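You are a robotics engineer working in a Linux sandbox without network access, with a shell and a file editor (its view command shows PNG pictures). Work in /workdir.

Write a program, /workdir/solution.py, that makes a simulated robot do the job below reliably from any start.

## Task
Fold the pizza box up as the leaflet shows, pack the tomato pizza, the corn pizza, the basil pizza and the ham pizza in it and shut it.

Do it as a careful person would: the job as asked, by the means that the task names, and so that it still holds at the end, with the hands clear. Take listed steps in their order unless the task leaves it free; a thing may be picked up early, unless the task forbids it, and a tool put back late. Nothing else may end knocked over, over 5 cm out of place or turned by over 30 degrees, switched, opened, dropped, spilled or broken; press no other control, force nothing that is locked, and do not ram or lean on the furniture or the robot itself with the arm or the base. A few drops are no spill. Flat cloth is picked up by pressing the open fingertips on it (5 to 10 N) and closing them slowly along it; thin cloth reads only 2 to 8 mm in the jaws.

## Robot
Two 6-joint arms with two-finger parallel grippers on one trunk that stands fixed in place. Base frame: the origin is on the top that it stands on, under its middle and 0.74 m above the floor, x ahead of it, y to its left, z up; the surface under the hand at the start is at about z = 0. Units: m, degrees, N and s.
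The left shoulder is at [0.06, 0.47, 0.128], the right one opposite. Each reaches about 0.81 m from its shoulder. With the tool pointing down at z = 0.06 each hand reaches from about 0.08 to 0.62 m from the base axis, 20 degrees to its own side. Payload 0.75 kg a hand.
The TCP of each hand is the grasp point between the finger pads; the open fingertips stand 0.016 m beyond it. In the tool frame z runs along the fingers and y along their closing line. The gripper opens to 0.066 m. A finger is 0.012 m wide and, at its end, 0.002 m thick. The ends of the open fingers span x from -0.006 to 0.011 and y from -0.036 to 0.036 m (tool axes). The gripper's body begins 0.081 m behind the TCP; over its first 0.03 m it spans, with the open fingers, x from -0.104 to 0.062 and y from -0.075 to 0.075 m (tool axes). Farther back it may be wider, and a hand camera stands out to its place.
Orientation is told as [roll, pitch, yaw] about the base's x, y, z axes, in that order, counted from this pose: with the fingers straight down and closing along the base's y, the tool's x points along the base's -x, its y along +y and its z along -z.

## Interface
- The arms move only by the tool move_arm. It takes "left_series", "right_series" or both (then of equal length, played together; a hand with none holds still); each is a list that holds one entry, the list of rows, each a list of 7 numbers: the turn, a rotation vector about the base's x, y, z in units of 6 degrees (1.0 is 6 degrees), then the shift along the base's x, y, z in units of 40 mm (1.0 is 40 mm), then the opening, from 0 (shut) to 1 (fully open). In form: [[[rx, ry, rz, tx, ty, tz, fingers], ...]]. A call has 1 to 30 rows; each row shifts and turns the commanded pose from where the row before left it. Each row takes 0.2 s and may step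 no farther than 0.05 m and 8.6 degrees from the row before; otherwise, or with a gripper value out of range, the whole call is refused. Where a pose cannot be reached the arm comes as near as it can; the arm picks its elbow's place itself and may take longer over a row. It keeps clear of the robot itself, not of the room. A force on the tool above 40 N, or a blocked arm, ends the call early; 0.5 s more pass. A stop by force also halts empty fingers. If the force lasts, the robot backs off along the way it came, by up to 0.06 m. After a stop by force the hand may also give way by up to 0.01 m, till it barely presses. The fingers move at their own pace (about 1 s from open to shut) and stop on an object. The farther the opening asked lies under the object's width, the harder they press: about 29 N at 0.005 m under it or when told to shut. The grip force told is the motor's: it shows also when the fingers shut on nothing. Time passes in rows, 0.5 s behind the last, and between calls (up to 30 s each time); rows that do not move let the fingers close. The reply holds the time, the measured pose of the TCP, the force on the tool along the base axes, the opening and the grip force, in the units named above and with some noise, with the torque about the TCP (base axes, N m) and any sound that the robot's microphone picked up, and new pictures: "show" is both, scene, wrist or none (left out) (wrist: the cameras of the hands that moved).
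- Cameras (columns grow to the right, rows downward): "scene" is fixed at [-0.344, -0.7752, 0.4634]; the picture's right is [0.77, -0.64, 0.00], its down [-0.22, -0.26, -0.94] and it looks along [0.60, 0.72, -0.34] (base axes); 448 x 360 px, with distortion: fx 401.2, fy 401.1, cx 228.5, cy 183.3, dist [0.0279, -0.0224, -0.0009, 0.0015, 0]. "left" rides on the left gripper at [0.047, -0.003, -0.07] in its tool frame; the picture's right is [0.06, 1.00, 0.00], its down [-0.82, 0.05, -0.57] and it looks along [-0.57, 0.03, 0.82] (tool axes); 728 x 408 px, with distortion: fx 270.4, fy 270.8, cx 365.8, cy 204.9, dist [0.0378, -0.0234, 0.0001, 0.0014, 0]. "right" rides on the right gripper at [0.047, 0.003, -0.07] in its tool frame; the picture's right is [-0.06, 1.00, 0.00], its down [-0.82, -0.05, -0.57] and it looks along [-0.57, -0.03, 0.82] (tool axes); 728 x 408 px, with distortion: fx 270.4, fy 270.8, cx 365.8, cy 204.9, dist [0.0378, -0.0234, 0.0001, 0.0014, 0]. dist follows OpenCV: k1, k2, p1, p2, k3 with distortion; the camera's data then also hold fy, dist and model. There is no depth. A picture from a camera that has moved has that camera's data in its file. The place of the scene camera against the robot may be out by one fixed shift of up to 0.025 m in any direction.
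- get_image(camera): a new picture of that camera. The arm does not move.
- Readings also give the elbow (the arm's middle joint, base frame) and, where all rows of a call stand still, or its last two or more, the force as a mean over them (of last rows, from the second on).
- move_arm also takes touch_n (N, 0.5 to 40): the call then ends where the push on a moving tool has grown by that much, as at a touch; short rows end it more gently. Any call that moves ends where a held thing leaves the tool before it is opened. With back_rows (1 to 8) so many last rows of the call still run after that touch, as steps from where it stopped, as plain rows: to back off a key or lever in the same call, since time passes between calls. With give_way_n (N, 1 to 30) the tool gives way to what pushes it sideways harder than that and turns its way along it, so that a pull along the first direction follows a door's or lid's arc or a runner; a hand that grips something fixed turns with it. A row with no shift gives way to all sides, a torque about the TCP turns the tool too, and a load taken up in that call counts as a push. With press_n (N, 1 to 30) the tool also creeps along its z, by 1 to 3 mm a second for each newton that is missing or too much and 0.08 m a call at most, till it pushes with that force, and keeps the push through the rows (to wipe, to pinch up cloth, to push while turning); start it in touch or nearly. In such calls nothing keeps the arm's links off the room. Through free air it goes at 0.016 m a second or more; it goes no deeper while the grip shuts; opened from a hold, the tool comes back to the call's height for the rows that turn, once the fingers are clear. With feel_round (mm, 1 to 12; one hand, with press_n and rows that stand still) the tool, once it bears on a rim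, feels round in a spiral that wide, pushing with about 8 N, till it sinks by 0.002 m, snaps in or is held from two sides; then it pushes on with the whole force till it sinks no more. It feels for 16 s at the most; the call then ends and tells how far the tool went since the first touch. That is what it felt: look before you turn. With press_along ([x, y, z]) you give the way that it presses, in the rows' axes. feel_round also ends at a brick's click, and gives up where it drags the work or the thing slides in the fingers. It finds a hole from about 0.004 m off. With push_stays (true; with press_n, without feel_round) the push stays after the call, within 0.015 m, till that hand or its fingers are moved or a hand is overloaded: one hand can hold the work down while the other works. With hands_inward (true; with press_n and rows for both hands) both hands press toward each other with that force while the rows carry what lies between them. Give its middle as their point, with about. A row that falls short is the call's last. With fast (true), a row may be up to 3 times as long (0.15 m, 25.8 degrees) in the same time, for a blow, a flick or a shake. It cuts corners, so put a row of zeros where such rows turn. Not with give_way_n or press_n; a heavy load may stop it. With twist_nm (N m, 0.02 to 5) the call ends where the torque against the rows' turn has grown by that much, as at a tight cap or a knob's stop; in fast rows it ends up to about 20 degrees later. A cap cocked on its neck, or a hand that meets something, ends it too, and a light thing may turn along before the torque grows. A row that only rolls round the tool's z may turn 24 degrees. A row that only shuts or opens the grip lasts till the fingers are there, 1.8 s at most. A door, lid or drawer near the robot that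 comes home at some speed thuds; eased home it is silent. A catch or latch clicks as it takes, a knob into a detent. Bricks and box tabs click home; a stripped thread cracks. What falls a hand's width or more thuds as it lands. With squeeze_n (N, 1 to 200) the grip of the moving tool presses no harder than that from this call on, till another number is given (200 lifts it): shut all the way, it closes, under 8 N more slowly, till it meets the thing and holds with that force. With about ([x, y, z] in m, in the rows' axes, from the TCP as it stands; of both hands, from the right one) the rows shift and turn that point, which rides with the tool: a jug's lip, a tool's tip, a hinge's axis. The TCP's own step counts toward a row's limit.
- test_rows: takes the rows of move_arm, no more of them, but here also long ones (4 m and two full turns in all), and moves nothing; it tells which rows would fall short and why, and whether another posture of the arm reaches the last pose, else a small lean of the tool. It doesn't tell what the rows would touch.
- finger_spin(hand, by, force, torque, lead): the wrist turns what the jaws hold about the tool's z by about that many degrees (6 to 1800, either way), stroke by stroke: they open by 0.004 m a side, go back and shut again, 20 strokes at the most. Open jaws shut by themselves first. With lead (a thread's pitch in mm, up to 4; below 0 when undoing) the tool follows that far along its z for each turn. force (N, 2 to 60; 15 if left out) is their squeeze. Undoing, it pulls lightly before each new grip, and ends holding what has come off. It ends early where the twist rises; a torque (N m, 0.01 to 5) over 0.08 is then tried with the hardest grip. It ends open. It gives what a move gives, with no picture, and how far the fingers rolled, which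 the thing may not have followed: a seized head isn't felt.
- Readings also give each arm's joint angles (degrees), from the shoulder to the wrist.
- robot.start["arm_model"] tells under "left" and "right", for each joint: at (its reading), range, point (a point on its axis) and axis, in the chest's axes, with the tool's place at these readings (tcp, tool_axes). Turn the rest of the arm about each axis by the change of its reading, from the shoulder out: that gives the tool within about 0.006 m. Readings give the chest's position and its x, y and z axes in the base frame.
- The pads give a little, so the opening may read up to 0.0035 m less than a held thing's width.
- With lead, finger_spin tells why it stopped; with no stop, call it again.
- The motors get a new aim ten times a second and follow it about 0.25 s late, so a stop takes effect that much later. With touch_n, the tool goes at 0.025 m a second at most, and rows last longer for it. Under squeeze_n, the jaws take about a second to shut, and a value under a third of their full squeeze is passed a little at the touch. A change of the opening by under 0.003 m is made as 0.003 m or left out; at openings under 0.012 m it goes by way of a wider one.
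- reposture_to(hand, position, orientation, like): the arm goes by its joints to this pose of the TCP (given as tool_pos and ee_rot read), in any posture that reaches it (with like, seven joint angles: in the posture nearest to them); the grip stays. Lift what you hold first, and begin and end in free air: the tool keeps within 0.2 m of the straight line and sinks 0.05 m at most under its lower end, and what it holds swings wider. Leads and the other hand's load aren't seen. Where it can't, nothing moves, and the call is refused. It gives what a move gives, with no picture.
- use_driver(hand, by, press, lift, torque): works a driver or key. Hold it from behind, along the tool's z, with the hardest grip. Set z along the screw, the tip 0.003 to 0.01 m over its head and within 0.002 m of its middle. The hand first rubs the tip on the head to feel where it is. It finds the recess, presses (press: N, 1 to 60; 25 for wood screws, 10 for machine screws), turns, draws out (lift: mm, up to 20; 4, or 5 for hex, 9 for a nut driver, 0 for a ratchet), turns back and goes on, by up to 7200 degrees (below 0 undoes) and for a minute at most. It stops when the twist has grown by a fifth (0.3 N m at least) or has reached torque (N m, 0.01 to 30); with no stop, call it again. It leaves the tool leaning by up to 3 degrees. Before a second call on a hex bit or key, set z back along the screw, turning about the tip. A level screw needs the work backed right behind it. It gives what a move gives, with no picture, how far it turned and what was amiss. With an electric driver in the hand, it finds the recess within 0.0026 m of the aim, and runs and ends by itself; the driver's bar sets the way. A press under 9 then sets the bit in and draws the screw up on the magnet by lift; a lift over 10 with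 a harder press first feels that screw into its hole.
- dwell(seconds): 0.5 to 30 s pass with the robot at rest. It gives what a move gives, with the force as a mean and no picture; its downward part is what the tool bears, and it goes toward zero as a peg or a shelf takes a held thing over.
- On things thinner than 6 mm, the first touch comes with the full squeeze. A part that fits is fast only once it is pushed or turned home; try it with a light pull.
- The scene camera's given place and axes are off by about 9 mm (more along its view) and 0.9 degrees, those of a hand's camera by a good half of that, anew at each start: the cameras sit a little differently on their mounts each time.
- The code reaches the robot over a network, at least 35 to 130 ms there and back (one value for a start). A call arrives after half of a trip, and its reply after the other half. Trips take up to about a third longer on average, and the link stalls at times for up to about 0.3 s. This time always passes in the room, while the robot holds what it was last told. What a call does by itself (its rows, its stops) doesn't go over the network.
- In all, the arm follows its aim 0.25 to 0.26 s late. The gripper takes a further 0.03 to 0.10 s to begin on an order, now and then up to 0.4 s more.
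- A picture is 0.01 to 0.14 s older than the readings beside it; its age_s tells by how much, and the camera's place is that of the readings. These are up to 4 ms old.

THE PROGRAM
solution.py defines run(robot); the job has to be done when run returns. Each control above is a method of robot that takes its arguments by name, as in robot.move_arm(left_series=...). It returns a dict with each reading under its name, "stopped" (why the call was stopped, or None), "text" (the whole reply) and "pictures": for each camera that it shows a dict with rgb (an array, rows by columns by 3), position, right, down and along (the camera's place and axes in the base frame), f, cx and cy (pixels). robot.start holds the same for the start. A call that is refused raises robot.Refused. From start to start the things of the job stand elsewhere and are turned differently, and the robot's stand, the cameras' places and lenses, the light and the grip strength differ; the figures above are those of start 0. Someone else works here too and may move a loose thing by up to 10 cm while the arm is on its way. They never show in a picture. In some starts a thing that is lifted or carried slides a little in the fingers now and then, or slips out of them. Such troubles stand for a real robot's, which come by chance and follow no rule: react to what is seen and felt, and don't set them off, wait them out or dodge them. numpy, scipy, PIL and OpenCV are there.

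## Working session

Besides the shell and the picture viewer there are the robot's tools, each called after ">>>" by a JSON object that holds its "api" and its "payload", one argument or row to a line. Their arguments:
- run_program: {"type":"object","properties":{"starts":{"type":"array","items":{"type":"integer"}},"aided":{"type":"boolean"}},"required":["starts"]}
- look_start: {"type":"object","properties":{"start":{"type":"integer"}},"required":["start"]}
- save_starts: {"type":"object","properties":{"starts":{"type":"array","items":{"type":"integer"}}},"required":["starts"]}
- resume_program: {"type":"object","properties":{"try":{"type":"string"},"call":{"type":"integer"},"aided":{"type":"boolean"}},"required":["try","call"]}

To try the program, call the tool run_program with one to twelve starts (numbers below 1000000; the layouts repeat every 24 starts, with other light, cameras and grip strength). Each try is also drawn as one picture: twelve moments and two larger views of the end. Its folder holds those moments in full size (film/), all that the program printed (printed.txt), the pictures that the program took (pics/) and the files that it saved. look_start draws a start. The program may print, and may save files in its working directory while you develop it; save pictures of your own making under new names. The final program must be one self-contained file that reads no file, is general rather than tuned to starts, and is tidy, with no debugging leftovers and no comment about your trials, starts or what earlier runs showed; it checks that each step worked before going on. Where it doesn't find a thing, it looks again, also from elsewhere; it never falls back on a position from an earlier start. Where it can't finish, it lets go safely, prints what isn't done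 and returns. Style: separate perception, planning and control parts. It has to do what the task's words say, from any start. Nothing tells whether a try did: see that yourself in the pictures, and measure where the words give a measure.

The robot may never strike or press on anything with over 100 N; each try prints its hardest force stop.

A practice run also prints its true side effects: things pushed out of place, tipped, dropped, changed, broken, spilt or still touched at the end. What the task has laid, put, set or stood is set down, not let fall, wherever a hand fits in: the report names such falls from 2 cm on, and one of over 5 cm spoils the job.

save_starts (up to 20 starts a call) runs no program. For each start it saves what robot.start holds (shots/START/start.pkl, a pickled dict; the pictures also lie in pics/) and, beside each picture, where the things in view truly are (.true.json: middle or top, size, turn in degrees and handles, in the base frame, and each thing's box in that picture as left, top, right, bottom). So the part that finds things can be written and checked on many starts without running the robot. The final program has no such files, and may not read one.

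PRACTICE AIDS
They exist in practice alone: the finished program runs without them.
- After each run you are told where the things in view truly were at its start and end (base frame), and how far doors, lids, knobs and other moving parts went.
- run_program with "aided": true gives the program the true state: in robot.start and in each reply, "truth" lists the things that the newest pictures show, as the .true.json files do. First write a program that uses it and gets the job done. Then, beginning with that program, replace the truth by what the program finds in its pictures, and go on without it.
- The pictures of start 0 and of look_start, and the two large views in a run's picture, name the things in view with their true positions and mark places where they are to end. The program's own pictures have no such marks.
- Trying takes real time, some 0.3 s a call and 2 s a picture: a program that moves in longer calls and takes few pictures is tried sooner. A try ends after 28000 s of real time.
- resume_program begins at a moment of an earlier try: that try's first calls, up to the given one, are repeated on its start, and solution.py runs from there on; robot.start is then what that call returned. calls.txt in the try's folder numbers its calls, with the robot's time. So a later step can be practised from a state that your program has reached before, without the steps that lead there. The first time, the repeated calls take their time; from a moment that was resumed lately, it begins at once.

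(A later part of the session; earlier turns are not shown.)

>>> {"api": "run_program", "payload": {
  "starts": [64,70,82,72,75,81,87,93],
  "aided": true
}}

```text
start 64: the program ran to its end; ended at 1369 s after 575 calls; force stops 0; side effects: none; picture: runs/102_start64/film.png
truly, at the start (base frame, m): pizza box middle [0.173, 0.124, 0.002], turned -19.0 degrees; tomato pizza middle [0.069, -0.206, 0.021], turned -72.0 degrees; corn pizza middle [0.094, -0.297, 0.021], turned 11.0 degrees; basil pizza middle [0.194, -0.27, 0.021], turned 107.0 degrees; ham pizza middle [0.17, -0.179, 0.021], turned -168.0 degrees; pizza box lid flap middle [0.283, 0.441, 0.002], turned to 0.0 degrees (shut 90.0, open 0.0); pizza box right lid wing middle [0.345, 0.309, 0.002], turned to 0.0 degrees (shut 90.0, open 0.0); pizza box lid middle [0.248, 0.34, 0.002], turned to 0.0 degrees (shut 90.0, open 0.0); pizza box left lid wing middle [0.153, 0.376, 0.002], turned to 0.0 degrees (shut 90.0, open 0.0); pizza box right back ear middle [0.317, 0.197, 0.002], turned to 0.0 degrees (shut 90.0, open 0.0); pizza box back wall middle [0.211, 0.234, 0.002], turned to -0.0 degrees (shut 90.0, open 0.0); leaflet middle [0.445, 0.125, 0.133], turned -102.0 degrees; wooden serving board middle [0.132, -0.238, 0.006], turned -75.0 degrees; pizza box left back ear middle [0.106, 0.271, 0.002], turned to 0.0 degrees (shut 90.0, open 0.0); pizza box right side middle [0.278, 0.087, 0.002], turned to 0.0 degrees (shut 90.0, open 0.0)
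truly, at the end (base frame, m): pizza box middle [0.184, 0.006, 0.002], turned 1.0 degrees; tomato pizza middle [0.069, -0.206, 0.021], turned -72.0 degrees; pizza box inside top [0.184, 0.007, 0.003], turned 1.0 degrees; corn pizza middle [0.094, -0.297, 0.021], turned 11.0 degrees; basil pizza middle [0.194, -0.27, 0.021], turned 107.0 degrees; ham pizza middle [0.17, -0.179, 0.021], turned -168.0 degrees; pizza box lid flap middle [0.176, 0.324, 0.022], turned to 79.3 degrees (shut 90.0, open 0.0); pizza box right lid wing middle [0.26, 0.239, 0.021], turned to 89.2 degrees (shut 90.0, open 0.0); pizza box lid middle [0.178, 0.234, 0.002], turned to 0.0 degrees (shut 90.0, open 0.0); wooden serving board middle [0.132, -0.238, 0.006], turned -75.0 degrees; pizza box left lid wing middle [0.096, 0.235, 0.021], turned to 88.7 degrees (shut 90.0, open 0.0); pizza box wall top middle [0.186, -0.083, 0.051], turned to 91.8 degrees (shut 90.0, open 0.0); leaflet middle [0.449, 0.124, 0.133], turned -102.0 degrees; pizza box right back ear middle [0.24, 0.095, 0.027], turned to 89.9 degrees (shut 90.0, open 0.0); pizza box back wall middle [0.181, 0.122, 0.002], turned to -0.0 degrees (shut 90.0, open 0.0); pizza box front wall middle [0.186, -0.086, 0.027], turned to 89.4 degrees (shut 90.0, open 0.0)
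truly, parts that move: pizza box lid flap turns from 90 (shut) to 0 (open) degrees: 0 at the start, 0 to 143.6 on the way, 79.3 at the end; pizza box right lid wing turns from 90 (shut) to 0 (open) degrees: 0 at the start, -0.1 to 150.5 on the way, 89.2 at the end; pizza box lid turns from 90 (shut) to 0 (open) degrees: 0 at the start, -0.3 to 0.2 on the way, 0 at the end; pizza box left lid wing turns from 90 (shut) to 0 (open) degrees: 0 at the start, 0 to 149.7 on the way, 88.7 at the end; pizza box right back ear turns from 90 (shut) to 0 (open) degrees: 0 at the start, -69.4 to 153.2 on the way, 89.9 at the end; pizza box back wall turns from 90 (shut) to 0 (open) degrees: -0 at the start, -0.8 to 0.5 on the way, -0 at the end; pizza box left back ear turns from 90 (shut) to 0 (open) degrees: 0 at the start, -68.3 to 153.1 on the way, 89 at the end; pizza box right side turns from 90 (shut) to 0 (open) degrees: 0 at the start, 0 to 158 on the way, 89.4 at the end
Stopped, because out of reach. Not done: crease the lid's flap and wings, raise the back wall, pack the pizzas, shut the lid.

start 70: the program ran to its end; ended at 1819 s after 826 calls; force stops 0; side effects: none; picture: runs/102_start70/film.png
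truly, at the start (base frame, m): pizza box middle [0.197, -0.107, 0.002], turned 177.0 degrees; tomato pizza middle [0.225, 0.19, 0.021], turned 96.0 degrees; pizza box inside top [0.197, -0.109, 0.003], turned 177.0 degrees; corn pizza middle [0.22, 0.284, 0.021], turned 179.0 degrees; basil pizza middle [0.116, 0.279, 0.021], turned -85.0 degrees; ham pizza middle [0.121, 0.185, 0.021], turned 0.0 degrees; pizza box left lid wing middle [0.287, -0.344, 0.002], turned to 0.0 degrees (shut 90.0, open 0.0); pizza box lid flap middle [0.181, -0.442, 0.002], turned to 0.0 degrees (shut 90.0, open 0.0); pizza box lid middle [0.186, -0.335, 0.002], turned to 0.0 degrees (shut 90.0, open 0.0); pizza box left back ear middle [0.303, -0.229, 0.002], turned to 0.0 degrees (shut 90.0, open 0.0); pizza box back wall middle [0.191, -0.224, 0.002], turned to -0.0 degrees (shut 90.0, open 0.0); wooden serving board middle [0.17, 0.235, 0.006], turned 93.0 degrees; pizza box right lid wing middle [0.084, -0.334, 0.002], turned to 0.0 degrees (shut 90.0, open 0.0); pizza box left side middle [0.309, -0.113, 0.002], turned to 0.0 degrees (shut 90.0, open 0.0); pizza box right back ear middle [0.08, -0.218, 0.002], turned to 0.0 degrees (shut 90.0, open 0.0)
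truly, at the end (base frame, m): pizza box middle [0.186, -0.025, 0.002], turned 180.0 degrees; tomato pizza middle [0.156, -0.066, 0.012], turned 90.0 degrees; corn pizza middle [0.224, -0.051, 0.012], turned 90.0 degrees; basil pizza middle [0.215, 0.013, 0.012], turned -90.0 degrees; ham pizza middle [0.147, 0.004, 0.012], turned 90.0 degrees; wooden serving board middle [0.17, 0.235, 0.006], turned 93.0 degrees; pizza box left back ear middle [0.245, -0.114, 0.027], turned to 89.5 degrees (shut 90.0, open 0.0); pizza box back wall middle [0.186, -0.118, 0.027], turned to 88.0 degrees (shut 90.0, open 0.0); pizza box right back ear middle [0.127, -0.113, 0.027], turned to 89.5 degrees (shut 90.0, open 0.0); pizza box wall top middle [0.187, 0.063, 0.051], turned to 91.7 degrees (shut 90.0, open 0.0); pizza box front wall middle [0.187, 0.067, 0.027], turned to 89.4 degrees (shut 90.0, open 0.0); pizza box inner wall middle [0.187, 0.059, 0.027], turned to 87.5 degrees (shut 90.0, open 0.0); pizza box lid flap middle [0.187, 0.055, 0.024], turned to 85.6 degrees (shut 90.0, open 0.0); pizza box lid middle [0.186, -0.032, 0.048], turned to 94.2 degrees (shut 90.0, open 0.0); pizza box left lid wing middle [0.269, -0.03, 0.029], turned to 89.0 degrees (shut 90.0, open 0.0); pizza box left side middle [0.273, -0.025, 0.027], turned to 89.6 degrees (shut 90.0, open 0.0)
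truly, parts that move: pizza box left lid wing turns from 90 (shut) to 0 (open) degrees: 0 at the start, 0 to 151.2 on the way, 89 at the end; pizza box lid flap turns from 90 (shut) to 0 (open) degrees: 0 at the start, 0 to 139.8 on the way, 85.6 at the end; pizza box lid turns from 90 (shut) to 0 (open) degrees: 0 at the start, -0.7 to 94.2 on the way, 94.2 at the end; pizza box left back ear turns from 90 (shut) to 0 (open) degrees: 0 at the start, -65.1 to 152.8 on the way, 89.5 at the end; pizza box back wall turns from 90 (shut) to 0 (open) degrees: -0 at the start, -1.3 to 90.5 on the way, 88 at the end; pizza box right lid wing turns from 90 (shut) to 0 (open) degrees: 0 at the start, 0 to 151.8 on the way, 89.2 at the end; pizza box left side turns from 90 (shut) to 0 (open) degrees: 0 at the start, 0 to 156.5 on the way, 89.6 at the end; pizza box right back ear turns from 90 (shut) to 0 (open) degrees: 0 at the start, -69.9 to 151.7 on the way, 89.5 at the end
The box is folded, holds the four pizzas and is shut.

start 82: the program ran to its end; ended at 1326 s after 551 calls; force stops 0; side effects: none; picture: runs/102_start82/film.png
truly, at the start (base frame, m): pizza box middle [0.209, -0.129, 0.002], turned 164.0 degrees; tomato pizza middle [0.251, 0.177, 0.021], turned 72.0 degrees; pizza box inside top [0.209, -0.13, 0.003], turned 164.0 degrees; corn pizza middle [0.285, 0.265, 0.021], turned 155.0 degrees; basil pizza middle [0.187, 0.303, 0.021], turned -109.0 degrees; ham pizza middle [0.154, 0.215, 0.021], turned -24.0 degrees; pizza box left lid wing middle [0.242, -0.38, 0.002], turned to 0.0 degrees (shut 90.0, open 0.0); pizza box left back ear middle [0.284, -0.272, 0.002], turned to 0.0 degrees (shut 90.0, open 0.0);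 pizza box lid middle [0.145, -0.348, 0.002], turned to 0.0 degrees (shut 90.0, open 0.0); pizza box lid flap middle [0.116, -0.451, 0.002], turned to 0.0 degrees (shut 90.0, open 0.0); wooden serving board middle [0.219, 0.24, 0.006], turned 69.0 degrees; pizza box back wall middle [0.176, -0.241, 0.002], turned to -0.0 degrees (shut 90.0, open 0.0); pizza box left side middle [0.316, -0.16, 0.002], turned to 0.0 degrees (shut 90.0, open 0.0); pizza box right lid wing middle [0.047, -0.323, 0.002], turned to 0.0 degrees (shut 90.0, open 0.0)
truly, at the end (base frame, m): pizza box middle [0.183, -0.014, 0.002], turned 180.0 degrees; tomato pizza middle [0.251, 0.177, 0.021], turned 72.0 degrees; pizza box inside top [0.183, -0.015, 0.003], turned 180.0 degrees; corn pizza middle [0.285, 0.265, 0.021], turned 155.0 degrees; basil pizza middle [0.187, 0.303, 0.021], turned -109.0 degrees; ham pizza middle [0.154, 0.215, 0.021], turned -24.0 degrees; pizza box lid flap middle [0.182, -0.332, 0.022], turned to 80.2 degrees (shut 90.0, open 0.0); pizza box left lid wing middle [0.266, -0.246, 0.021], turned to 85.5 degrees (shut 90.0, open 0.0); wooden serving board middle [0.219, 0.24, 0.006], turned 69.0 degrees; pizza box lid middle [0.183, -0.242, 0.002], turned to 0.1 degrees (shut 90.0, open 0.0); pizza box right lid wing middle [0.101, -0.245, 0.021], turned to 90.1 degrees (shut 90.0, open 0.0); pizza box left back ear middle [0.242, -0.102, 0.027], turned to 89.2 degrees (shut 90.0, open 0.0); pizza box wall top middle [0.183, 0.075, 0.051], turned to 91.2 degrees (shut 90.0, open 0.0); pizza box back wall middle [0.183, -0.131, 0.002], turned to -0.1 degrees (shut 90.0, open 0.0); pizza box front wall middle [0.183, 0.078, 0.027], turned to 89.4 degrees (shut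 90.0, open 0.0); pizza box right back ear middle [0.124, -0.102, 0.027], turned to 88.8 degrees (shut 90.0, open 0.0)
truly, parts that move: pizza box left lid wing turns from 90 (shut) to 0 (open) degrees: 0 at the start, 0 to 145.2 on the way, 85.5 at the end; pizza box left back ear turns from 90 (shut) to 0 (open) degrees: 0 at the start, -68.5 to 152.8 on the way, 89.2 at the end; pizza box lid turns from 90 (shut) to 0 (open) degrees: 0 at the start, -0.2 to 0.1 on the way, 0.1 at the end; pizza box lid flap turns from 90 (shut) to 0 (open) degrees: 0 at the start, 0 to 136.7 on the way, 80.2 at the end; pizza box back wall turns from 90 (shut) to 0 (open) degrees: -0 at the start, -1.1 to 0.6 on the way, -0.1 at the end; pizza box left side turns from 90 (shut) to 0 (open) degrees: 0 at the start, 0 to 157.6 on the way, 89.3 at the end; pizza box right lid wing turns from 90 (shut) to 0 (open) degrees: 0 at the start, 0 to 151.8 on the way, 90.1 at the end; pizza box inner wall turns from 90 (shut) to 0 (open) degrees: 0 at the start, -0.1 to 144.3 on the way, 88 at the end
Stopped, because out of reach. Not done: crease the lid's flap and wings, raise the back wall, pack the pizzas, shut the lid.

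start 72: the program ran to its end; ended at 1554 s after 708 calls; force stops 0; side effects: none; picture: runs/102_start72/film.png
truly, at the start (base frame, m): pizza box middle [0.188, 0.071, 0.002], turned 29.0 degrees; tomato pizza middle [0.112, -0.203, 0.021], turned -85.0 degrees; pizza box inside top [0.187, 0.072, 0.003], turned 29.0 degrees; corn pizza middle [0.116, -0.296, 0.021], turned -2.0 degrees; basil pizza middle [0.219, -0.292, 0.021], turned 94.0 degrees; ham pizza middle [0.215, -0.198, 0.021], turned 179.0 degrees; pizza box front wall middle [0.245, -0.031, 0.002], turned to -0.0 degrees (shut 90.0, open 0.0); pizza box wall top middle [0.259, -0.056, 0.002], turned to -0.0 degrees (shut 90.0, open 0.0); pizza box right front ear middle [0.342, 0.022, 0.002], turned to -0.0 degrees (shut 90.0, open 0.0); pizza box inner wall middle [0.272, -0.08, 0.002], turned to 0.0 degrees (shut 90.0, open 0.0); leaflet middle [0.462, 0.103, 0.133], turned -88.0 degrees; pizza box right side middle [0.285, 0.125, 0.002], turned to 0.0 degrees (shut 90.0, open 0.0); pizza box left front ear middle [0.148, -0.086, 0.002], turned to -0.0 degrees (shut 90.0, open 0.0); pizza box left side middle [0.09, 0.016, 0.002], turned to 0.0 degrees (shut 90.0, open 0.0); pizza box back wall middle [0.131, 0.173, 0.002], turned to -0.0 degrees (shut 90.0, open 0.0); pizza box right back ear middle [0.229, 0.227, 0.002], turned to 0.0 degrees (shut 90.0, open 0.0)
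truly, at the end (base frame, m): wooden serving board middle [0.166, -0.247, 0.006], turned -88.0 degrees; pizza box back wall middle [0.188, 0.109, 0.027], turned to 88.6 degrees (shut 90.0, open 0.0); pizza box wall top middle [0.186, -0.071, 0.052], turned to 90.8 degrees (shut 90.0, open 0.0); pizza box front wall middle [0.186, -0.075, 0.027], turned to 89.4 degrees (shut 90.0, open 0.0); pizza box inner wall middle [0.186, -0.067, 0.027], turned to 88.4 degrees (shut 90.0, open 0.0); leaflet middle [0.462, 0.103, 0.133], turned -88.0 degrees; pizza box lid middle [0.187, 0.023, 0.048], turned to 93.6 degrees (shut 90.0, open 0.0); pizza box right lid wing middle [0.269, 0.02, 0.029], turned to 89.7 degrees (shut 90.0, open 0.0); pizza box right side middle [0.274, 0.016, 0.027], turned to 89.6 degrees (shut 90.0, open 0.0); pizza box left lid wing middle [0.105, 0.022, 0.029], turned to 87.9 degrees (shut 90.0, open 0.0); pizza box left side middle [0.101, 0.018, 0.027], turned to 89.5 degrees (shut 90.0, open 0.0)
truly, parts that move: pizza box front wall turns from 90 (shut) to 0 (open) degrees: -0 at the start, -0.2 to 90.6 on the way, 89.4 at the end; pizza box wall top turns from 90 (shut) to 0 (open) degrees: -0 at the start, -1.1 to 94.3 on the way, 90.8 at the end; pizza box right front ear turns from 90 (shut) to 0 (open) degrees: -0 at the start, -62.7 to 152.8 on the way, 89.6 at the end; pizza box inner wall turns from 90 (shut) to 0 (open) degrees: 0 at the start, -0.1 to 137.4 on the way, 88.4 at the end; pizza box right side turns from 90 (shut) to 0 (open) degrees: 0 at the start, 0 to 156.2 on the way, 89.6 at the end; pizza box left front ear turns from 90 (shut) to 0 (open) degrees: -0 at the start, -60.9 to 152.9 on the way, 89.6 at the end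; pizza box left side turns from 90 (shut) to 0 (open) degrees: 0 at the start, 0 to 155 on the way, 89.5 at the end; pizza box back wall turns from 90 (shut) to 0 (open) degrees: -0 at the start, -0.8 to 90.5 on the way, 88.6 at the end
The box is folded, holds the four pizzas and is shut.

start 75: the program ran to its end; ended at 1632 s after 731 calls; force stops 0; side effects: none; picture: runs/102_start75/film.png
truly, at the start (base frame, m): pizza box middle [0.203, 0.104, 0.002], turned 10.0 degrees; tomato pizza middle [0.141, -0.17, 0.021], turned -85.0 degrees; pizza box inside top [0.203, 0.106, 0.003], turned 10.0 degrees; corn pizza middle [0.144, -0.264, 0.021], turned -2.0 degrees; basil pizza middle [0.248, -0.26, 0.021], turned 94.0 degrees; ham pizza middle [0.245, -0.166, 0.021], turned 179.0 degrees; leaflet middle [0.474, 0.061, 0.133], turned -84.0 degrees; pizza box right front ear middle [0.334, 0.009, 0.002], turned to -0.0 degrees (shut 90.0, open 0.0); pizza box right side middle [0.313, 0.124, 0.002], turned to 0.0 degrees (shut 90.0, open 0.0); pizza box front wall middle [0.224, -0.011, 0.002], turned to -0.0 degrees (shut 90.0, open 0.0); pizza box wall top middle [0.229, -0.039, 0.002], turned to -0.0 degrees (shut 90.0, open 0.0); pizza box inner wall middle [0.234, -0.066, 0.002], turned to 0.0 degrees (shut 90.0, open 0.0); pizza box right back ear middle [0.292, 0.239, 0.002], turned to 0.0 degrees (shut 90.0, open 0.0); pizza box left front ear middle [0.115, -0.032, 0.002], turned to -0.0 degrees (shut 90.0, open 0.0); pizza box back wall middle [0.182, 0.219, 0.002], turned to -0.0 degrees (shut 90.0, open 0.0); pizza box left side middle [0.093, 0.084, 0.002], turned to 0.0 degrees (shut 90.0, open 0.0)
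truly, at the end (base frame, m): pizza box wall top middle [0.194, -0.07, 0.052], turned to 91.0 degrees (shut 90.0, open 0.0); pizza box front wall middle [0.193, -0.073, 0.027], turned to 89.4 degrees (shut 90.0, open 0.0); pizza box lid flap middle [0.194, -0.062, 0.029], turned to 86.5 degrees (shut 90.0, open 0.0); pizza box inner wall middle [0.194, -0.066, 0.027], turned to 88.2 degrees (shut 90.0, open 0.0); pizza box lid middle [0.195, 0.026, 0.05], turned to 93.3 degrees (shut 90.0, open 0.0); pizza box left lid wing middle [0.112, 0.024, 0.031], turned to 89.1 degrees (shut 90.0, open 0.0); wooden serving board middle [0.194, -0.215, 0.006], turned -88.0 degrees; pizza box left side middle [0.108, 0.019, 0.027], turned to 89.6 degrees (shut 90.0, open 0.0); pizza box right lid wing middle [0.277, 0.022, 0.031], turned to 90.0 degrees (shut 90.0, open 0.0); pizza box right side middle [0.281, 0.018, 0.027], turned to 89.5 degrees (shut 90.0, open 0.0); pizza box back wall middle [0.195, 0.111, 0.027], turned to 87.5 degrees (shut 90.0, open 0.0); pizza box left back ear middle [0.137, 0.108, 0.027], turned to 89.4 degrees (shut 90.0, open 0.0); leaflet middle [0.474, 0.061, 0.133], turned -84.0 degrees
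truly, parts that move: pizza box right front ear turns from 90 (shut) to 0 (open) degrees: -0 at the start, -69.8 to 152.3 on the way, 89.6 at the end; pizza box right side turns from 90 (shut) to 0 (open) degrees: 0 at the start, 0 to 158.3 on the way, 89.5 at the end; pizza box front wall turns from 90 (shut) to 0 (open) degrees: -0 at the start, -0.2 to 91.2 on the way, 89.4 at the end; pizza box wall top turns from 90 (shut) to 0 (open) degrees: -0 at the start, -0.2 to 94.5 on the way, 91 at the end; pizza box inner wall turns from 90 (shut) to 0 (open) degrees: 0 at the start, -0.1 to 142.2 on the way, 88.2 at the end; pizza box right back ear turns from 90 (shut) to 0 (open) degrees: 0 at the start, -69.7 to 152.9 on the way, 90 at the end; pizza box left front ear turns from 90 (shut) to 0 (open) degrees: -0 at the start, -61.3 to 152.7 on the way, 89.6 at the end; pizza box back wall turns from 90 (shut) to 0 (open) degrees: -0 at the start, -1.6 to 90.5 on the way, 87.5 at the end
CRASH RuntimeError('too many failed looks')

start 81: the program ran to its end; ended at 1575 s after 689 calls; force stops 0; side effects: none; picture: runs/102_start81/film.png
truly, at the start (base frame, m): pizza box middle [0.211, 0.094, 0.002], turned 5.0 degrees; tomato pizza middle [0.128, -0.196, 0.021], turned -91.0 degrees; pizza box inside top [0.211, 0.096, 0.003], turned 5.0 degrees; corn pizza middle [0.121, -0.29, 0.021], turned -8.0 degrees; basil pizza middle [0.224, -0.298, 0.021], turned 88.0 degrees; ham pizza middle [0.231, -0.204, 0.021], turned 173.0 degrees; pizza box right lid wing middle [0.293, 0.333, 0.002], turned to 0.0 degrees (shut 90.0, open 0.0); pizza box lid flap middle [0.184, 0.428, 0.002], turned to 0.0 degrees (shut 90.0, open 0.0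); wooden serving board middle [0.176, -0.247, 0.006], turned -94.0 degrees; pizza box lid middle [0.193, 0.322, 0.002], turned to 0.0 degrees (shut 90.0, open 0.0); pizza box right back ear middle [0.313, 0.219, 0.002], turned to 0.0 degrees (shut 90.0, open 0.0); leaflet middle [0.453, 0.115, 0.133], turned -86.0 degrees; pizza box back wall middle [0.202, 0.211, 0.002], turned to -0.0 degrees (shut 90.0, open 0.0); pizza box left lid wing middle [0.091, 0.317, 0.002], turned to 0.0 degrees (shut 90.0, open 0.0); pizza box inner wall middle [0.225, -0.078, 0.002], turned to 0.0 degrees (shut 90.0, open 0.0)
truly, at the end (base frame, m): wooden serving board middle [0.176, -0.247, 0.006], turned -94.0 degrees; pizza box back wall middle [0.196, 0.107, 0.027], turned to 89.6 degrees (shut 90.0, open 0.0); pizza box wall top middle [0.197, -0.073, 0.052], turned to 79.2 degrees (shut 90.0, open 0.0); leaflet middle [0.453, 0.115, 0.133], turned -86.0 degrees; pizza box front wall middle [0.197, -0.077, 0.027], turned to 89.5 degrees (shut 90.0, open 0.0); pizza box inner wall middle [0.197, -0.07, 0.028], turned to 99.9 degrees (shut 90.0, open 0.0); pizza box lid middle [0.197, 0.02, 0.048], turned to 92.5 degrees (shut 90.0, open 0.0); pizza box right lid wing middle [0.28, 0.018, 0.029], turned to 87.9 degrees (shut 90.0, open 0.0); pizza box right side middle [0.284, 0.016, 0.027], turned to 89.6 degrees (shut 90.0, open 0.0); pizza box left lid wing middle [0.114, 0.017, 0.029], turned to 87.9 degrees (shut 90.0, open 0.0); pizza box left side middle [0.11, 0.015, 0.027], turned to 89.5 degrees (shut 90.0, open 0.0)
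truly, parts that move: pizza box right lid wing turns from 90 (shut) to 0 (open) degrees: 0 at the start, 0 to 148.9 on the way, 87.9 at the end; pizza box lid flap turns from 90 (shut) to 0 (open) degrees: 0 at the start, 0 to 145 on the way, 87.7 at the end; pizza box lid turns from 90 (shut) to 0 (open) degrees: 0 at the start, -0.9 to 92.5 on the way, 92.5 at the end; pizza box right back ear turns from 90 (shut) to 0 (open) degrees: 0 at the start, -43.3 to 152.5 on the way, 89.7 at the end; pizza box back wall turns from 90 (shut) to 0 (open) degrees: -0 at the start, -0.8 to 90.5 on the way, 89.6 at the end; pizza box left lid wing turns from 90 (shut) to 0 (open) degrees: 0 at the start, 0 to 146.1 on the way, 87.9 at the end; pizza box inner wall turns from 90 (shut) to 0 (open) degrees: 0 at the start, -0.1 to 143.6 on the way, 99.9 at the end; pizza box left back ear turns from 90 (shut) to 0 (open) degrees: 0 at the start, -60.4 to 153 on the way, 90 at the end
The box is folded, holds the four pizzas and is shut.

start 87: the program ran to its end; ended at 1728 s after 757 calls; force stops 1, the hardest at 40 N; side effects: none; picture: runs/102_start87/film.png
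truly, at the start (base frame, m): pizza box middle [0.21, 0.125, 0.002], turned 0.0 degrees; tomato pizza middle [0.146, -0.195, 0.021], turned -76.0 degrees; pizza box inside top [0.21, 0.127, 0.003], turned 0.0 degrees; corn pizza middle [0.164, -0.287, 0.021], turned 7.0 degrees; basil pizza middle [0.266, -0.267, 0.021], turned 103.0 degrees; ham pizza middle [0.248, -0.175, 0.021], turned -172.0 degrees; leaflet middle [0.472, 0.074, 0.133], turned -88.0 degrees; pizza box right front ear middle [0.321, 0.007, 0.002], turned to -0.0 degrees (shut 90.0, open 0.0); pizza box right side middle [0.322, 0.125, 0.002], turned to 0.0 degrees (shut 90.0, open 0.0); pizza box front wall middle [0.21, 0.008, 0.002], turned to -0.0 degrees (shut 90.0, open 0.0); pizza box wall top middle [0.21, -0.02, 0.002], turned to -0.0 degrees (shut 90.0, open 0.0); pizza box inner wall middle [0.21, -0.048, 0.002], turned to 0.0 degrees (shut 90.0, open 0.0); pizza box right back ear middle [0.322, 0.241, 0.002], turned to 0.0 degrees (shut 90.0, open 0.0); wooden serving board middle [0.206, -0.231, 0.006], turned -79.0 degrees; pizza box left front ear middle [0.098, 0.008, 0.002], turned to -0.0 degrees (shut 90.0, open 0.0); pizza box back wall middle [0.211, 0.242, 0.002], turned to -0.0 degrees (shut 90.0, open 0.0)
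truly, at the end (base frame, m): wooden serving board middle [0.206, -0.231, 0.006], turned -79.0 degrees; pizza box back wall middle [0.189, 0.112, 0.027], turned to 88.9 degrees (shut 90.0, open 0.0); pizza box wall top middle [0.189, -0.069, 0.052], turned to 90.0 degrees (shut 90.0, open 0.0); pizza box front wall middle [0.189, -0.072, 0.027], turned to 89.4 degrees (shut 90.0, open 0.0); pizza box inner wall middle [0.189, -0.065, 0.027], turned to 89.2 degrees (shut 90.0, open 0.0); pizza box lid middle [0.189, 0.025, 0.048], turned to 93.3 degrees (shut 90.0, open 0.0); leaflet middle [0.472, 0.074, 0.133], turned -88.0 degrees; pizza box right lid wing middle [0.271, 0.023, 0.029], turned to 90.4 degrees (shut 90.0, open 0.0); pizza box right side middle [0.275, 0.019, 0.027], turned to 89.5 degrees (shut 90.0, open 0.0); pizza box left lid wing middle [0.106, 0.023, 0.029], turned to 88.6 degrees (shut 90.0, open 0.0); pizza box left side middle [0.102, 0.019, 0.027], turned to 89.6 degrees (shut 90.0, open 0.0)
truly, parts that move: pizza box right front ear turns from 90 (shut) to 0 (open) degrees: -0 at the start, -67.8 to 153.5 on the way, 89.6 at the end; pizza box right side turns from 90 (shut) to 0 (open) degrees: 0 at the start, 0 to 157.6 on the way, 89.5 at the end; pizza box front wall turns from 90 (shut) to 0 (open) degrees: -0 at the start, -0.2 to 90.6 on the way, 89.4 at the end; pizza box wall top turns from 90 (shut) to 0 (open) degrees: -0 at the start, -0.6 to 93.7 on the way, 90 at the end; pizza box inner wall turns from 90 (shut) to 0 (open) degrees: 0 at the start, -0.1 to 136.2 on the way, 89.2 at the end; pizza box right back ear turns from 90 (shut) to 0 (open) degrees: 0 at the start, -67.7 to 153 on the way, 89.5 at the end; pizza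 box left front ear turns from 90 (shut) to 0 (open) degrees: -0 at the start, -69 to 152.7 on the way, 89.6 at the end; pizza box back wall turns from 90 (shut) to 0 (open) degrees: -0 at the start, -0.9 to 90.6 on the way, 88.9 at the end
The box is folded, holds the four pizzas and is shut.

start 93: the program ran to its end; ended at 1624 s after 712 calls; force stops 1, the hardest at 41 N; side effects: none; picture: runs/102_start93/film.png
truly, at the start (base frame, m): pizza box middle [0.191, -0.072, 0.002], turned -171.0 degrees; tomato pizza middle [0.15, 0.199, 0.021], turned 81.0 degrees; pizza box inside top [0.192, -0.074, 0.003], turned -171.0 degrees; corn pizza middle [0.169, 0.291, 0.021], turned 164.0 degrees; basil pizza middle [0.067, 0.313, 0.021], turned -100.0 degrees; ham pizza middle [0.048, 0.221, 0.021], turned -15.0 degrees; pizza box lid flap middle [0.243, -0.403, 0.002], turned to 0.0 degrees (shut 90.0, open 0.0); pizza box left lid wing middle [0.327, -0.285, 0.002], turned to 0.0 degrees (shut 90.0, open 0.0); pizza box lid middle [0.226, -0.298, 0.002], turned to 0.0 degrees (shut 90.0, open 0.0); pizza box left back ear middle [0.319, -0.17, 0.002], turned to 0.0 degrees (shut 90.0, open 0.0); pizza box right lid wing middle [0.126, -0.317, 0.002], turned to 0.0 degrees (shut 90.0, open 0.0); pizza box back wall middle [0.209, -0.188, 0.002], turned to -0.0 degrees (shut 90.0, open 0.0); wooden serving board middle [0.109, 0.256, 0.006], turned 78.0 degrees; pizza box right back ear middle [0.099, -0.204, 0.002], turned to 0.0 degrees (shut 90.0, open 0.0)
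truly, at the end (base frame, m): pizza box middle [0.197, -0.02, 0.002], turned 179.0 degrees; tomato pizza middle [0.166, -0.063, 0.012], turned 89.0 degrees; corn pizza middle [0.232, -0.051, 0.012], turned -1.0 degrees; basil pizza middle [0.223, 0.017, 0.012], turned -91.0 degrees; ham pizza middle [0.159, 0.008, 0.012], turned 90.0 degrees; wooden serving board middle [0.109, 0.256, 0.006], turned 78.0 degrees; pizza box back wall middle [0.196, -0.113, 0.027], turned to 88.3 degrees (shut 90.0, open 0.0); pizza box left back ear middle [0.255, -0.109, 0.027], turned to 89.5 degrees (shut 90.0, open 0.0); pizza box wall top middle [0.198, 0.068, 0.052], turned to 90.5 degrees (shut 90.0, open 0.0); pizza box right back ear middle [0.137, -0.108, 0.027], turned to 89.5 degrees (shut 90.0, open 0.0); pizza box front wall middle [0.198, 0.072, 0.027], turned to 89.4 degrees (shut 90.0, open 0.0); pizza box inner wall middle [0.198, 0.064, 0.027], turned to 88.7 degrees (shut 90.0, open 0.0); pizza box lid flap middle [0.198, 0.06, 0.024], turned to 86.0 degrees (shut 90.0, open 0.0); pizza box lid middle [0.197, -0.027, 0.048], turned to 93.9 degrees (shut 90.0, open 0.0); pizza box left side middle [0.284, -0.021, 0.027], turned to 89.6 degrees (shut 90.0, open 0.0); pizza box right side middle [0.11, -0.019, 0.027], turned to 89.6 degrees (shut 90.0, open 0.0)
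truly, parts that move: pizza box lid flap turns from 90 (shut) to 0 (open) degrees: 0 at the start, 0 to 136.1 on the way, 86 at the end; pizza box left lid wing turns from 90 (shut) to 0 (open) degrees: 0 at the start, 0 to 152.8 on the way, 89.5 at the end; pizza box lid turns from 90 (shut) to 0 (open) degrees: 0 at the start, -0.9 to 93.9 on the way, 93.9 at the end; pizza box left back ear turns from 90 (shut) to 0 (open) degrees: 0 at the start, -34.8 to 152 on the way, 89.5 at the end; pizza box right lid wing turns from 90 (shut) to 0 (open) degrees: 0 at the start, 0 to 153.5 on the way, 90 at the end; pizza box back wall turns from 90 (shut) to 0 (open) degrees: -0 at the start, -1.4 to 90.5 on the way, 88.3 at the end; pizza box right back ear turns from 90 (shut) to 0 (open) degrees: 0 at the start, -71 to 150.4 on the way, 89.5 at the end; pizza box inner wall turns from 90 (shut) to 0 (open) degrees: 0 at the start, 0 to 143.1 on the way, 88.7 at the end
The box is folded, holds the four pizzas and is shut.
```

```bash
cd /workdir; for s in 64 82 70 75 87 93 81 72; do echo "== $s"; grep "FAILED\|short by" runs/102_start$s/log.txt | grep -v "row 1 (" | head -4 | cut -c1-210; grep -c " FAIL " runs/102_start$s/log.txt; done; grep -A30 "^## 9" runs/102_start75/log.txt | cut -c1-150 | head -14; grep -B2 -m1 "short by" runs/102_start64/log.txt | cut -c1-100;  grep -B2 -m1 "short by" runs/102_start82/log.txt | cut -c1-100
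```

```text
== 64
  [call 529] left hand out of reach, approached as far as the arm can: row 9 (row 9: the arm would meet the robot's body; short by 0.023 m and 0.0 degrees)
!! FAILED Stopped('out of reach') call 529 ['crease_lid:227', 'place_box:206', 'carry:225', 'travel:64', 'travel:231', 'go:205', 'move:201']
  [call 547] left hand out of reach, approached as far as the arm can: row 8 (row 8: the arm would meet the robot's body; short by 0.008 m and 0.0 degrees)
!! FAILED Stopped('out of reach') call 547 ['crease_lid:227', 'place_box:206', 'carry:225', 'travel:64', 'travel:231', 'go:205', 'move:201']
0
== 82
  [call 505] right hand out of reach, approached as far as the arm can: row 9 (row 9: the arm would meet the robot's body; short by 0.006 m and 0.0 degrees)
!! FAILED Stopped('out of reach') call 505 ['crease_lid:227', 'place_box:206', 'carry:225', 'travel:64', 'travel:231', 'go:205', 'move:201']
  [call 523] right hand out of reach, approached as far as the arm can: row 9 (row 9: the arm would meet the robot's body; short by 0.007 m and 0.0 degrees)
!! FAILED Stopped('out of reach') call 523 ['crease_lid:227', 'place_box:206', 'carry:225', 'travel:64', 'travel:231', 'go:205', 'move:201']
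0
== 70
  [call 336] right hand out of reach, approached as far as the arm can: row 11 (row 11: the arm would meet the other arm; short by 0.004 m and 0.0 degrees)
!! FAILED Stopped('out of reach') call 336 ['roll_front_wall:146', 'leave:128', 'go:205', 'move:201']
3
== 75
!! FAILED RuntimeError('too many failed looks') call 730 ['shut_lid:141', 'inspect:120', 'look_from:102', 'look:98', 'observe:54']
14
== 87
0
== 93
1
== 81
0
== 72
1
## 9 shut the lid call 670 t 2583
 look 75 c672 L  [193  23] 0 err [1 0 0] 0 FW=88 wt=89/92 iw=90 lid=8 lf=82/80 nw=90 nfe=90 nbe=89 fw=89 ffe=90 
 look 76 c674 F  [193  23] 0 err [1 0 0] 0 FW=88 wt=89/92 iw=90 lid=8 lf=82/80 nfe=90 nwg=88 ffe=90 fwg=90 
 look 77 c689 F  [192  20] -1 err [2 1 0] -0 FW=88/90 wt=89/91 iw=90 BW=90 lid=68 lf=94/92 nfe=90 nwg=88 ffe=90 fwg=90 
 look 78 c702 L FAIL [192  20] -1 err [ 2 -1  0] -0 FW=88 wt=89/91 iw=90 BW=88 lid=90/93 lf=89/86 nfe=90 nbe=89 ffe=90 
 look 79 c704 L FAIL [192  20] -1 err [ 2 -1  0] -0 FW=88 wt=89/91 iw=90 lid=56/93 lf=89/86 nfe=90 fw=89 ffe=90 fwg=90 
 look 80 c706 L FAIL [192  20] -1 err [ 2 -1  0] -0 FW=88 wt=89/91 iw=90 BW=48/88 lid=56/93 lf=89/86 nfe=90 nbe=89 ffe=90 
 look 81 c708 L FAIL [192  20] -1 err [ 2 -1  0] -0 FW=88 wt=89/91 iw=90 lid=56/93 lf=89/86 nfe=90 fw=89 ffe=90 fwg=90 
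 look 82 c710 L FAIL [192  20] -1 err [ 2 -1  0] -0 FW=88 wt=89/91 iw=90 BW=48/88 lid=56/93 lf=89/86 nfe=90 nbe=89 ffe=90 
 look 83 c712 L FAIL [192  20] -1 err [ 2 -1  0] -0 FW=88 wt=89/91 iw=90 lid=56/93 lf=89/86 nfe=90 fw=89 ffe=90 fwg=90 
 look 84 c714 L FAIL [192  20] -1 err [ 2 -1  0] -0 FW=88 wt=89/91 iw=90 lid=56/93 lf=89/86 nfe=90 fw=89 ffe=90 fwg=90 
 look 85 c716 L FAIL [192  20] -1 err [ 2 -1  0] -0 FW=88 wt=89/91 iw=90 lid=56/93 lf=89/86 nfe=90 fw=89 ffe=90 fwg=90 
 look 86 c718 L FAIL [192  20] -1 err [ 2 -1  0] -0 FW=88 wt=89/91 iw=90 lid=56/93 lf=89/86 nfe=90 fw=89 ffe=90 fwg=90 
 look 87 c720 L  [187  15] -4 err [6 5 0] 3 FW=88 wt=89/91 iw=90 lid=50/93 lf=89/86 nfe=90 fw=89 ffe=90 fwg=90 
 look 55 c526 L  [185   6] 3 err [-1  0  0] -2 lf=80 nw=89 nbe=90 nwg=88 fw=89 fbe=90 fwg=89 
 look 56 c528 L  [184   7] 3 err [ 0 -1  0] -2 wt=90/92 nw=89 nfe=90 nbe=90 nwg=88 fw=89 fbe=90 fwg=
  [call 529] left hand out of reach, approached as far as the arm can: row 9 (row 9: the arm would m
 look 53 c502 L  [188 -13] 1 err [-5  2  0] 1 lf=81 nw=89 nbe=90 nwg=90 fw=90 fbe=90 fwg=85 
 look 54 c504 L  [188 -12] 1 err [-5  2  0] 1 wt=90 iw=90 nw=89 nfe=90 nbe=90 nwg=91 fw=90 fbe=90 
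  [call 505] right hand out of reach, approached as far as the arm can: row 9 (row 9: the arm would 
```

```bash
cd /workdir && grep -h " FAIL " runs/102_start{70,93,72}/log.txt | cut -c1-140; grep " FAIL " runs/102_start75/log.txt | head -3 | cut -c1-140; grep -c " FAIL " runs/100_start*/log.txt | tr '\n' ' '; cat tmp/marks.py | head -20; python3 tmp/marks.py 102_start75:78 102_start75:79
```

```text
 look 36 c354 F FAIL [ 196 -133] 1 err [ -5 -46  -1] 0 FW=21/89 wt=0/92 iw=82/87 nw=87/90 nfe=85/90 nbe=-39 fw=90 ffe=88/90 fbe=-36/-34 
 look 37 c356 F FAIL [ 196 -133] 1 err [ -5 -46  -1] 0 FW=21/89 wt=0/92 iw=82/87 nw=87/90 nfe=85/90 nbe=-39 fw=90 ffe=88/90 fbe=-36/-34 
 look 38 c358 F FAIL [ 196 -133] 1 err [ -5 -46  -1] 0 FW=21/89 wt=0/92 iw=82/87 nw=87/90 nfe=85/90 nbe=-39 fw=90 ffe=88/90 fbe=-36/-34 
 look 28 c250 L FAIL [ 203 -122] -3 err [ 2 -1  0] -1 iw=72/80 nw=86 nfe=90 nbe=-40 fw=86/89 ffe=89 fbe=-17/-15 
 look 78 c692 F FAIL [194  24] 0 err [-7 -3  0] -1 FW=88/90 wt=90 iw=90 BW=88/90 lid=70 lf=96 nfe=90 nwg=86/88 ffe=90 fwg=90 
 look 28 c255 L FAIL [200 126] -2 err [1 0 0] -0 iw=74/84 nw=87 nfe=89 fw=87/92 ffe=90 fbe=-33 
 look 78 c702 L FAIL [192  20] -1 err [ 2 -1  0] -0 FW=88 wt=89/91 iw=90 BW=88 lid=90/93 lf=89/86 nfe=90 nbe=89 ffe=90 
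 look 79 c704 L FAIL [192  20] -1 err [ 2 -1  0] -0 FW=88 wt=89/91 iw=90 lid=56/93 lf=89/86 nfe=90 fw=89 ffe=90 fwg=90 
runs/100_start49/log.txt:0 runs/100_start53/log.txt:1 runs/100_start54/log.txt:0 runs/100_start58/log.txt:0 runs/100_start61/log.txt:0 runs/100_start64/log.txt:0 runs/100_start65/log.txt:0 runs/100_start66/log.txt:1 runs/100_start70/log.txt:0 import sys; sys.path.insert(0,'/workdir')
import off; from off import *
ims=[]; _b=dev.belied; _f=World.bears_out; _s=dev._sp
def sp(view,place,angles,radius,degrees,*a):
    r=_s(view,place,angles,radius,degrees,*a); print(f' search{radius*1000:.0f}:{r[1]:.0f}',end=''); return r
dev.search_place=sp
for spec in sys.argv[1:]:
    r,k=spec.split(':'); w,h,pic=load(f'/workdir/runs/{r}',int(k)); V={}; print(spec,end='')
    def bel(view,poses,panel,px,nrm):
        r=_b(view,poses,panel,px,nrm); V['n']=len(r); V['bad']=[p for i,p in enumerate(px) if len(_b(view,poses,panel[i:i+1],px[i:i+1],nrm[i:i+1]))]; return r
    dev.belied=bel
    def bo(w,view,ang):
        V['n']=-1; V['bad']=[]; r=_f(w,view,ang); print(f" [{r} bad {V['n']}]",end=''); V.setdefault('first',(view,ang,w.frame(),V['bad'])); return r
    World.bears_out=bo; print(' ->',dev._observe(w,h,pic),' '.join(f"{short(n)}={round(w.angle(n))}/{t}" for n,t in tangles().items() if n in Box.NAMES and abs(t-w.angle(n))>4)); World.bears_out=_f
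    v,ang,fr,bad=V['first']; px=box_edges(v,fr,ang)[2]
    a=np.ascontiguousarray(pic['rgb'][...,::-1]).copy(); a[v.marks>0]=a[v.marks>0]*.8+[0,30,50]; a[v.marks<0]=a[v.marks<0]*.8+[50,20,0]
    for p in px: cv2.circle(a,tuple(np.round(p).astype(int)),1,(0,255,0),-1)
    for p in bad: cv2.circle(a,tuple(np.round(p).astype(int)),2,(0,0,255),-1)
    a=a[::-1,::-1].copy(); cv2.putText(a,spec,(5,20),0,.6,(0,255,255),2); ims.append(a)
while len(ims)%2: ims.append(ims[0]*0)
102_start75:78 search15:28 [False bad 82] search33:28 [False bad 82] search130:28 [False bad 82] -> False 
102_start75:79 search34:0 [False bad 78] search52:0 [False bad 78] search130:0 -> False lid=56/93
```

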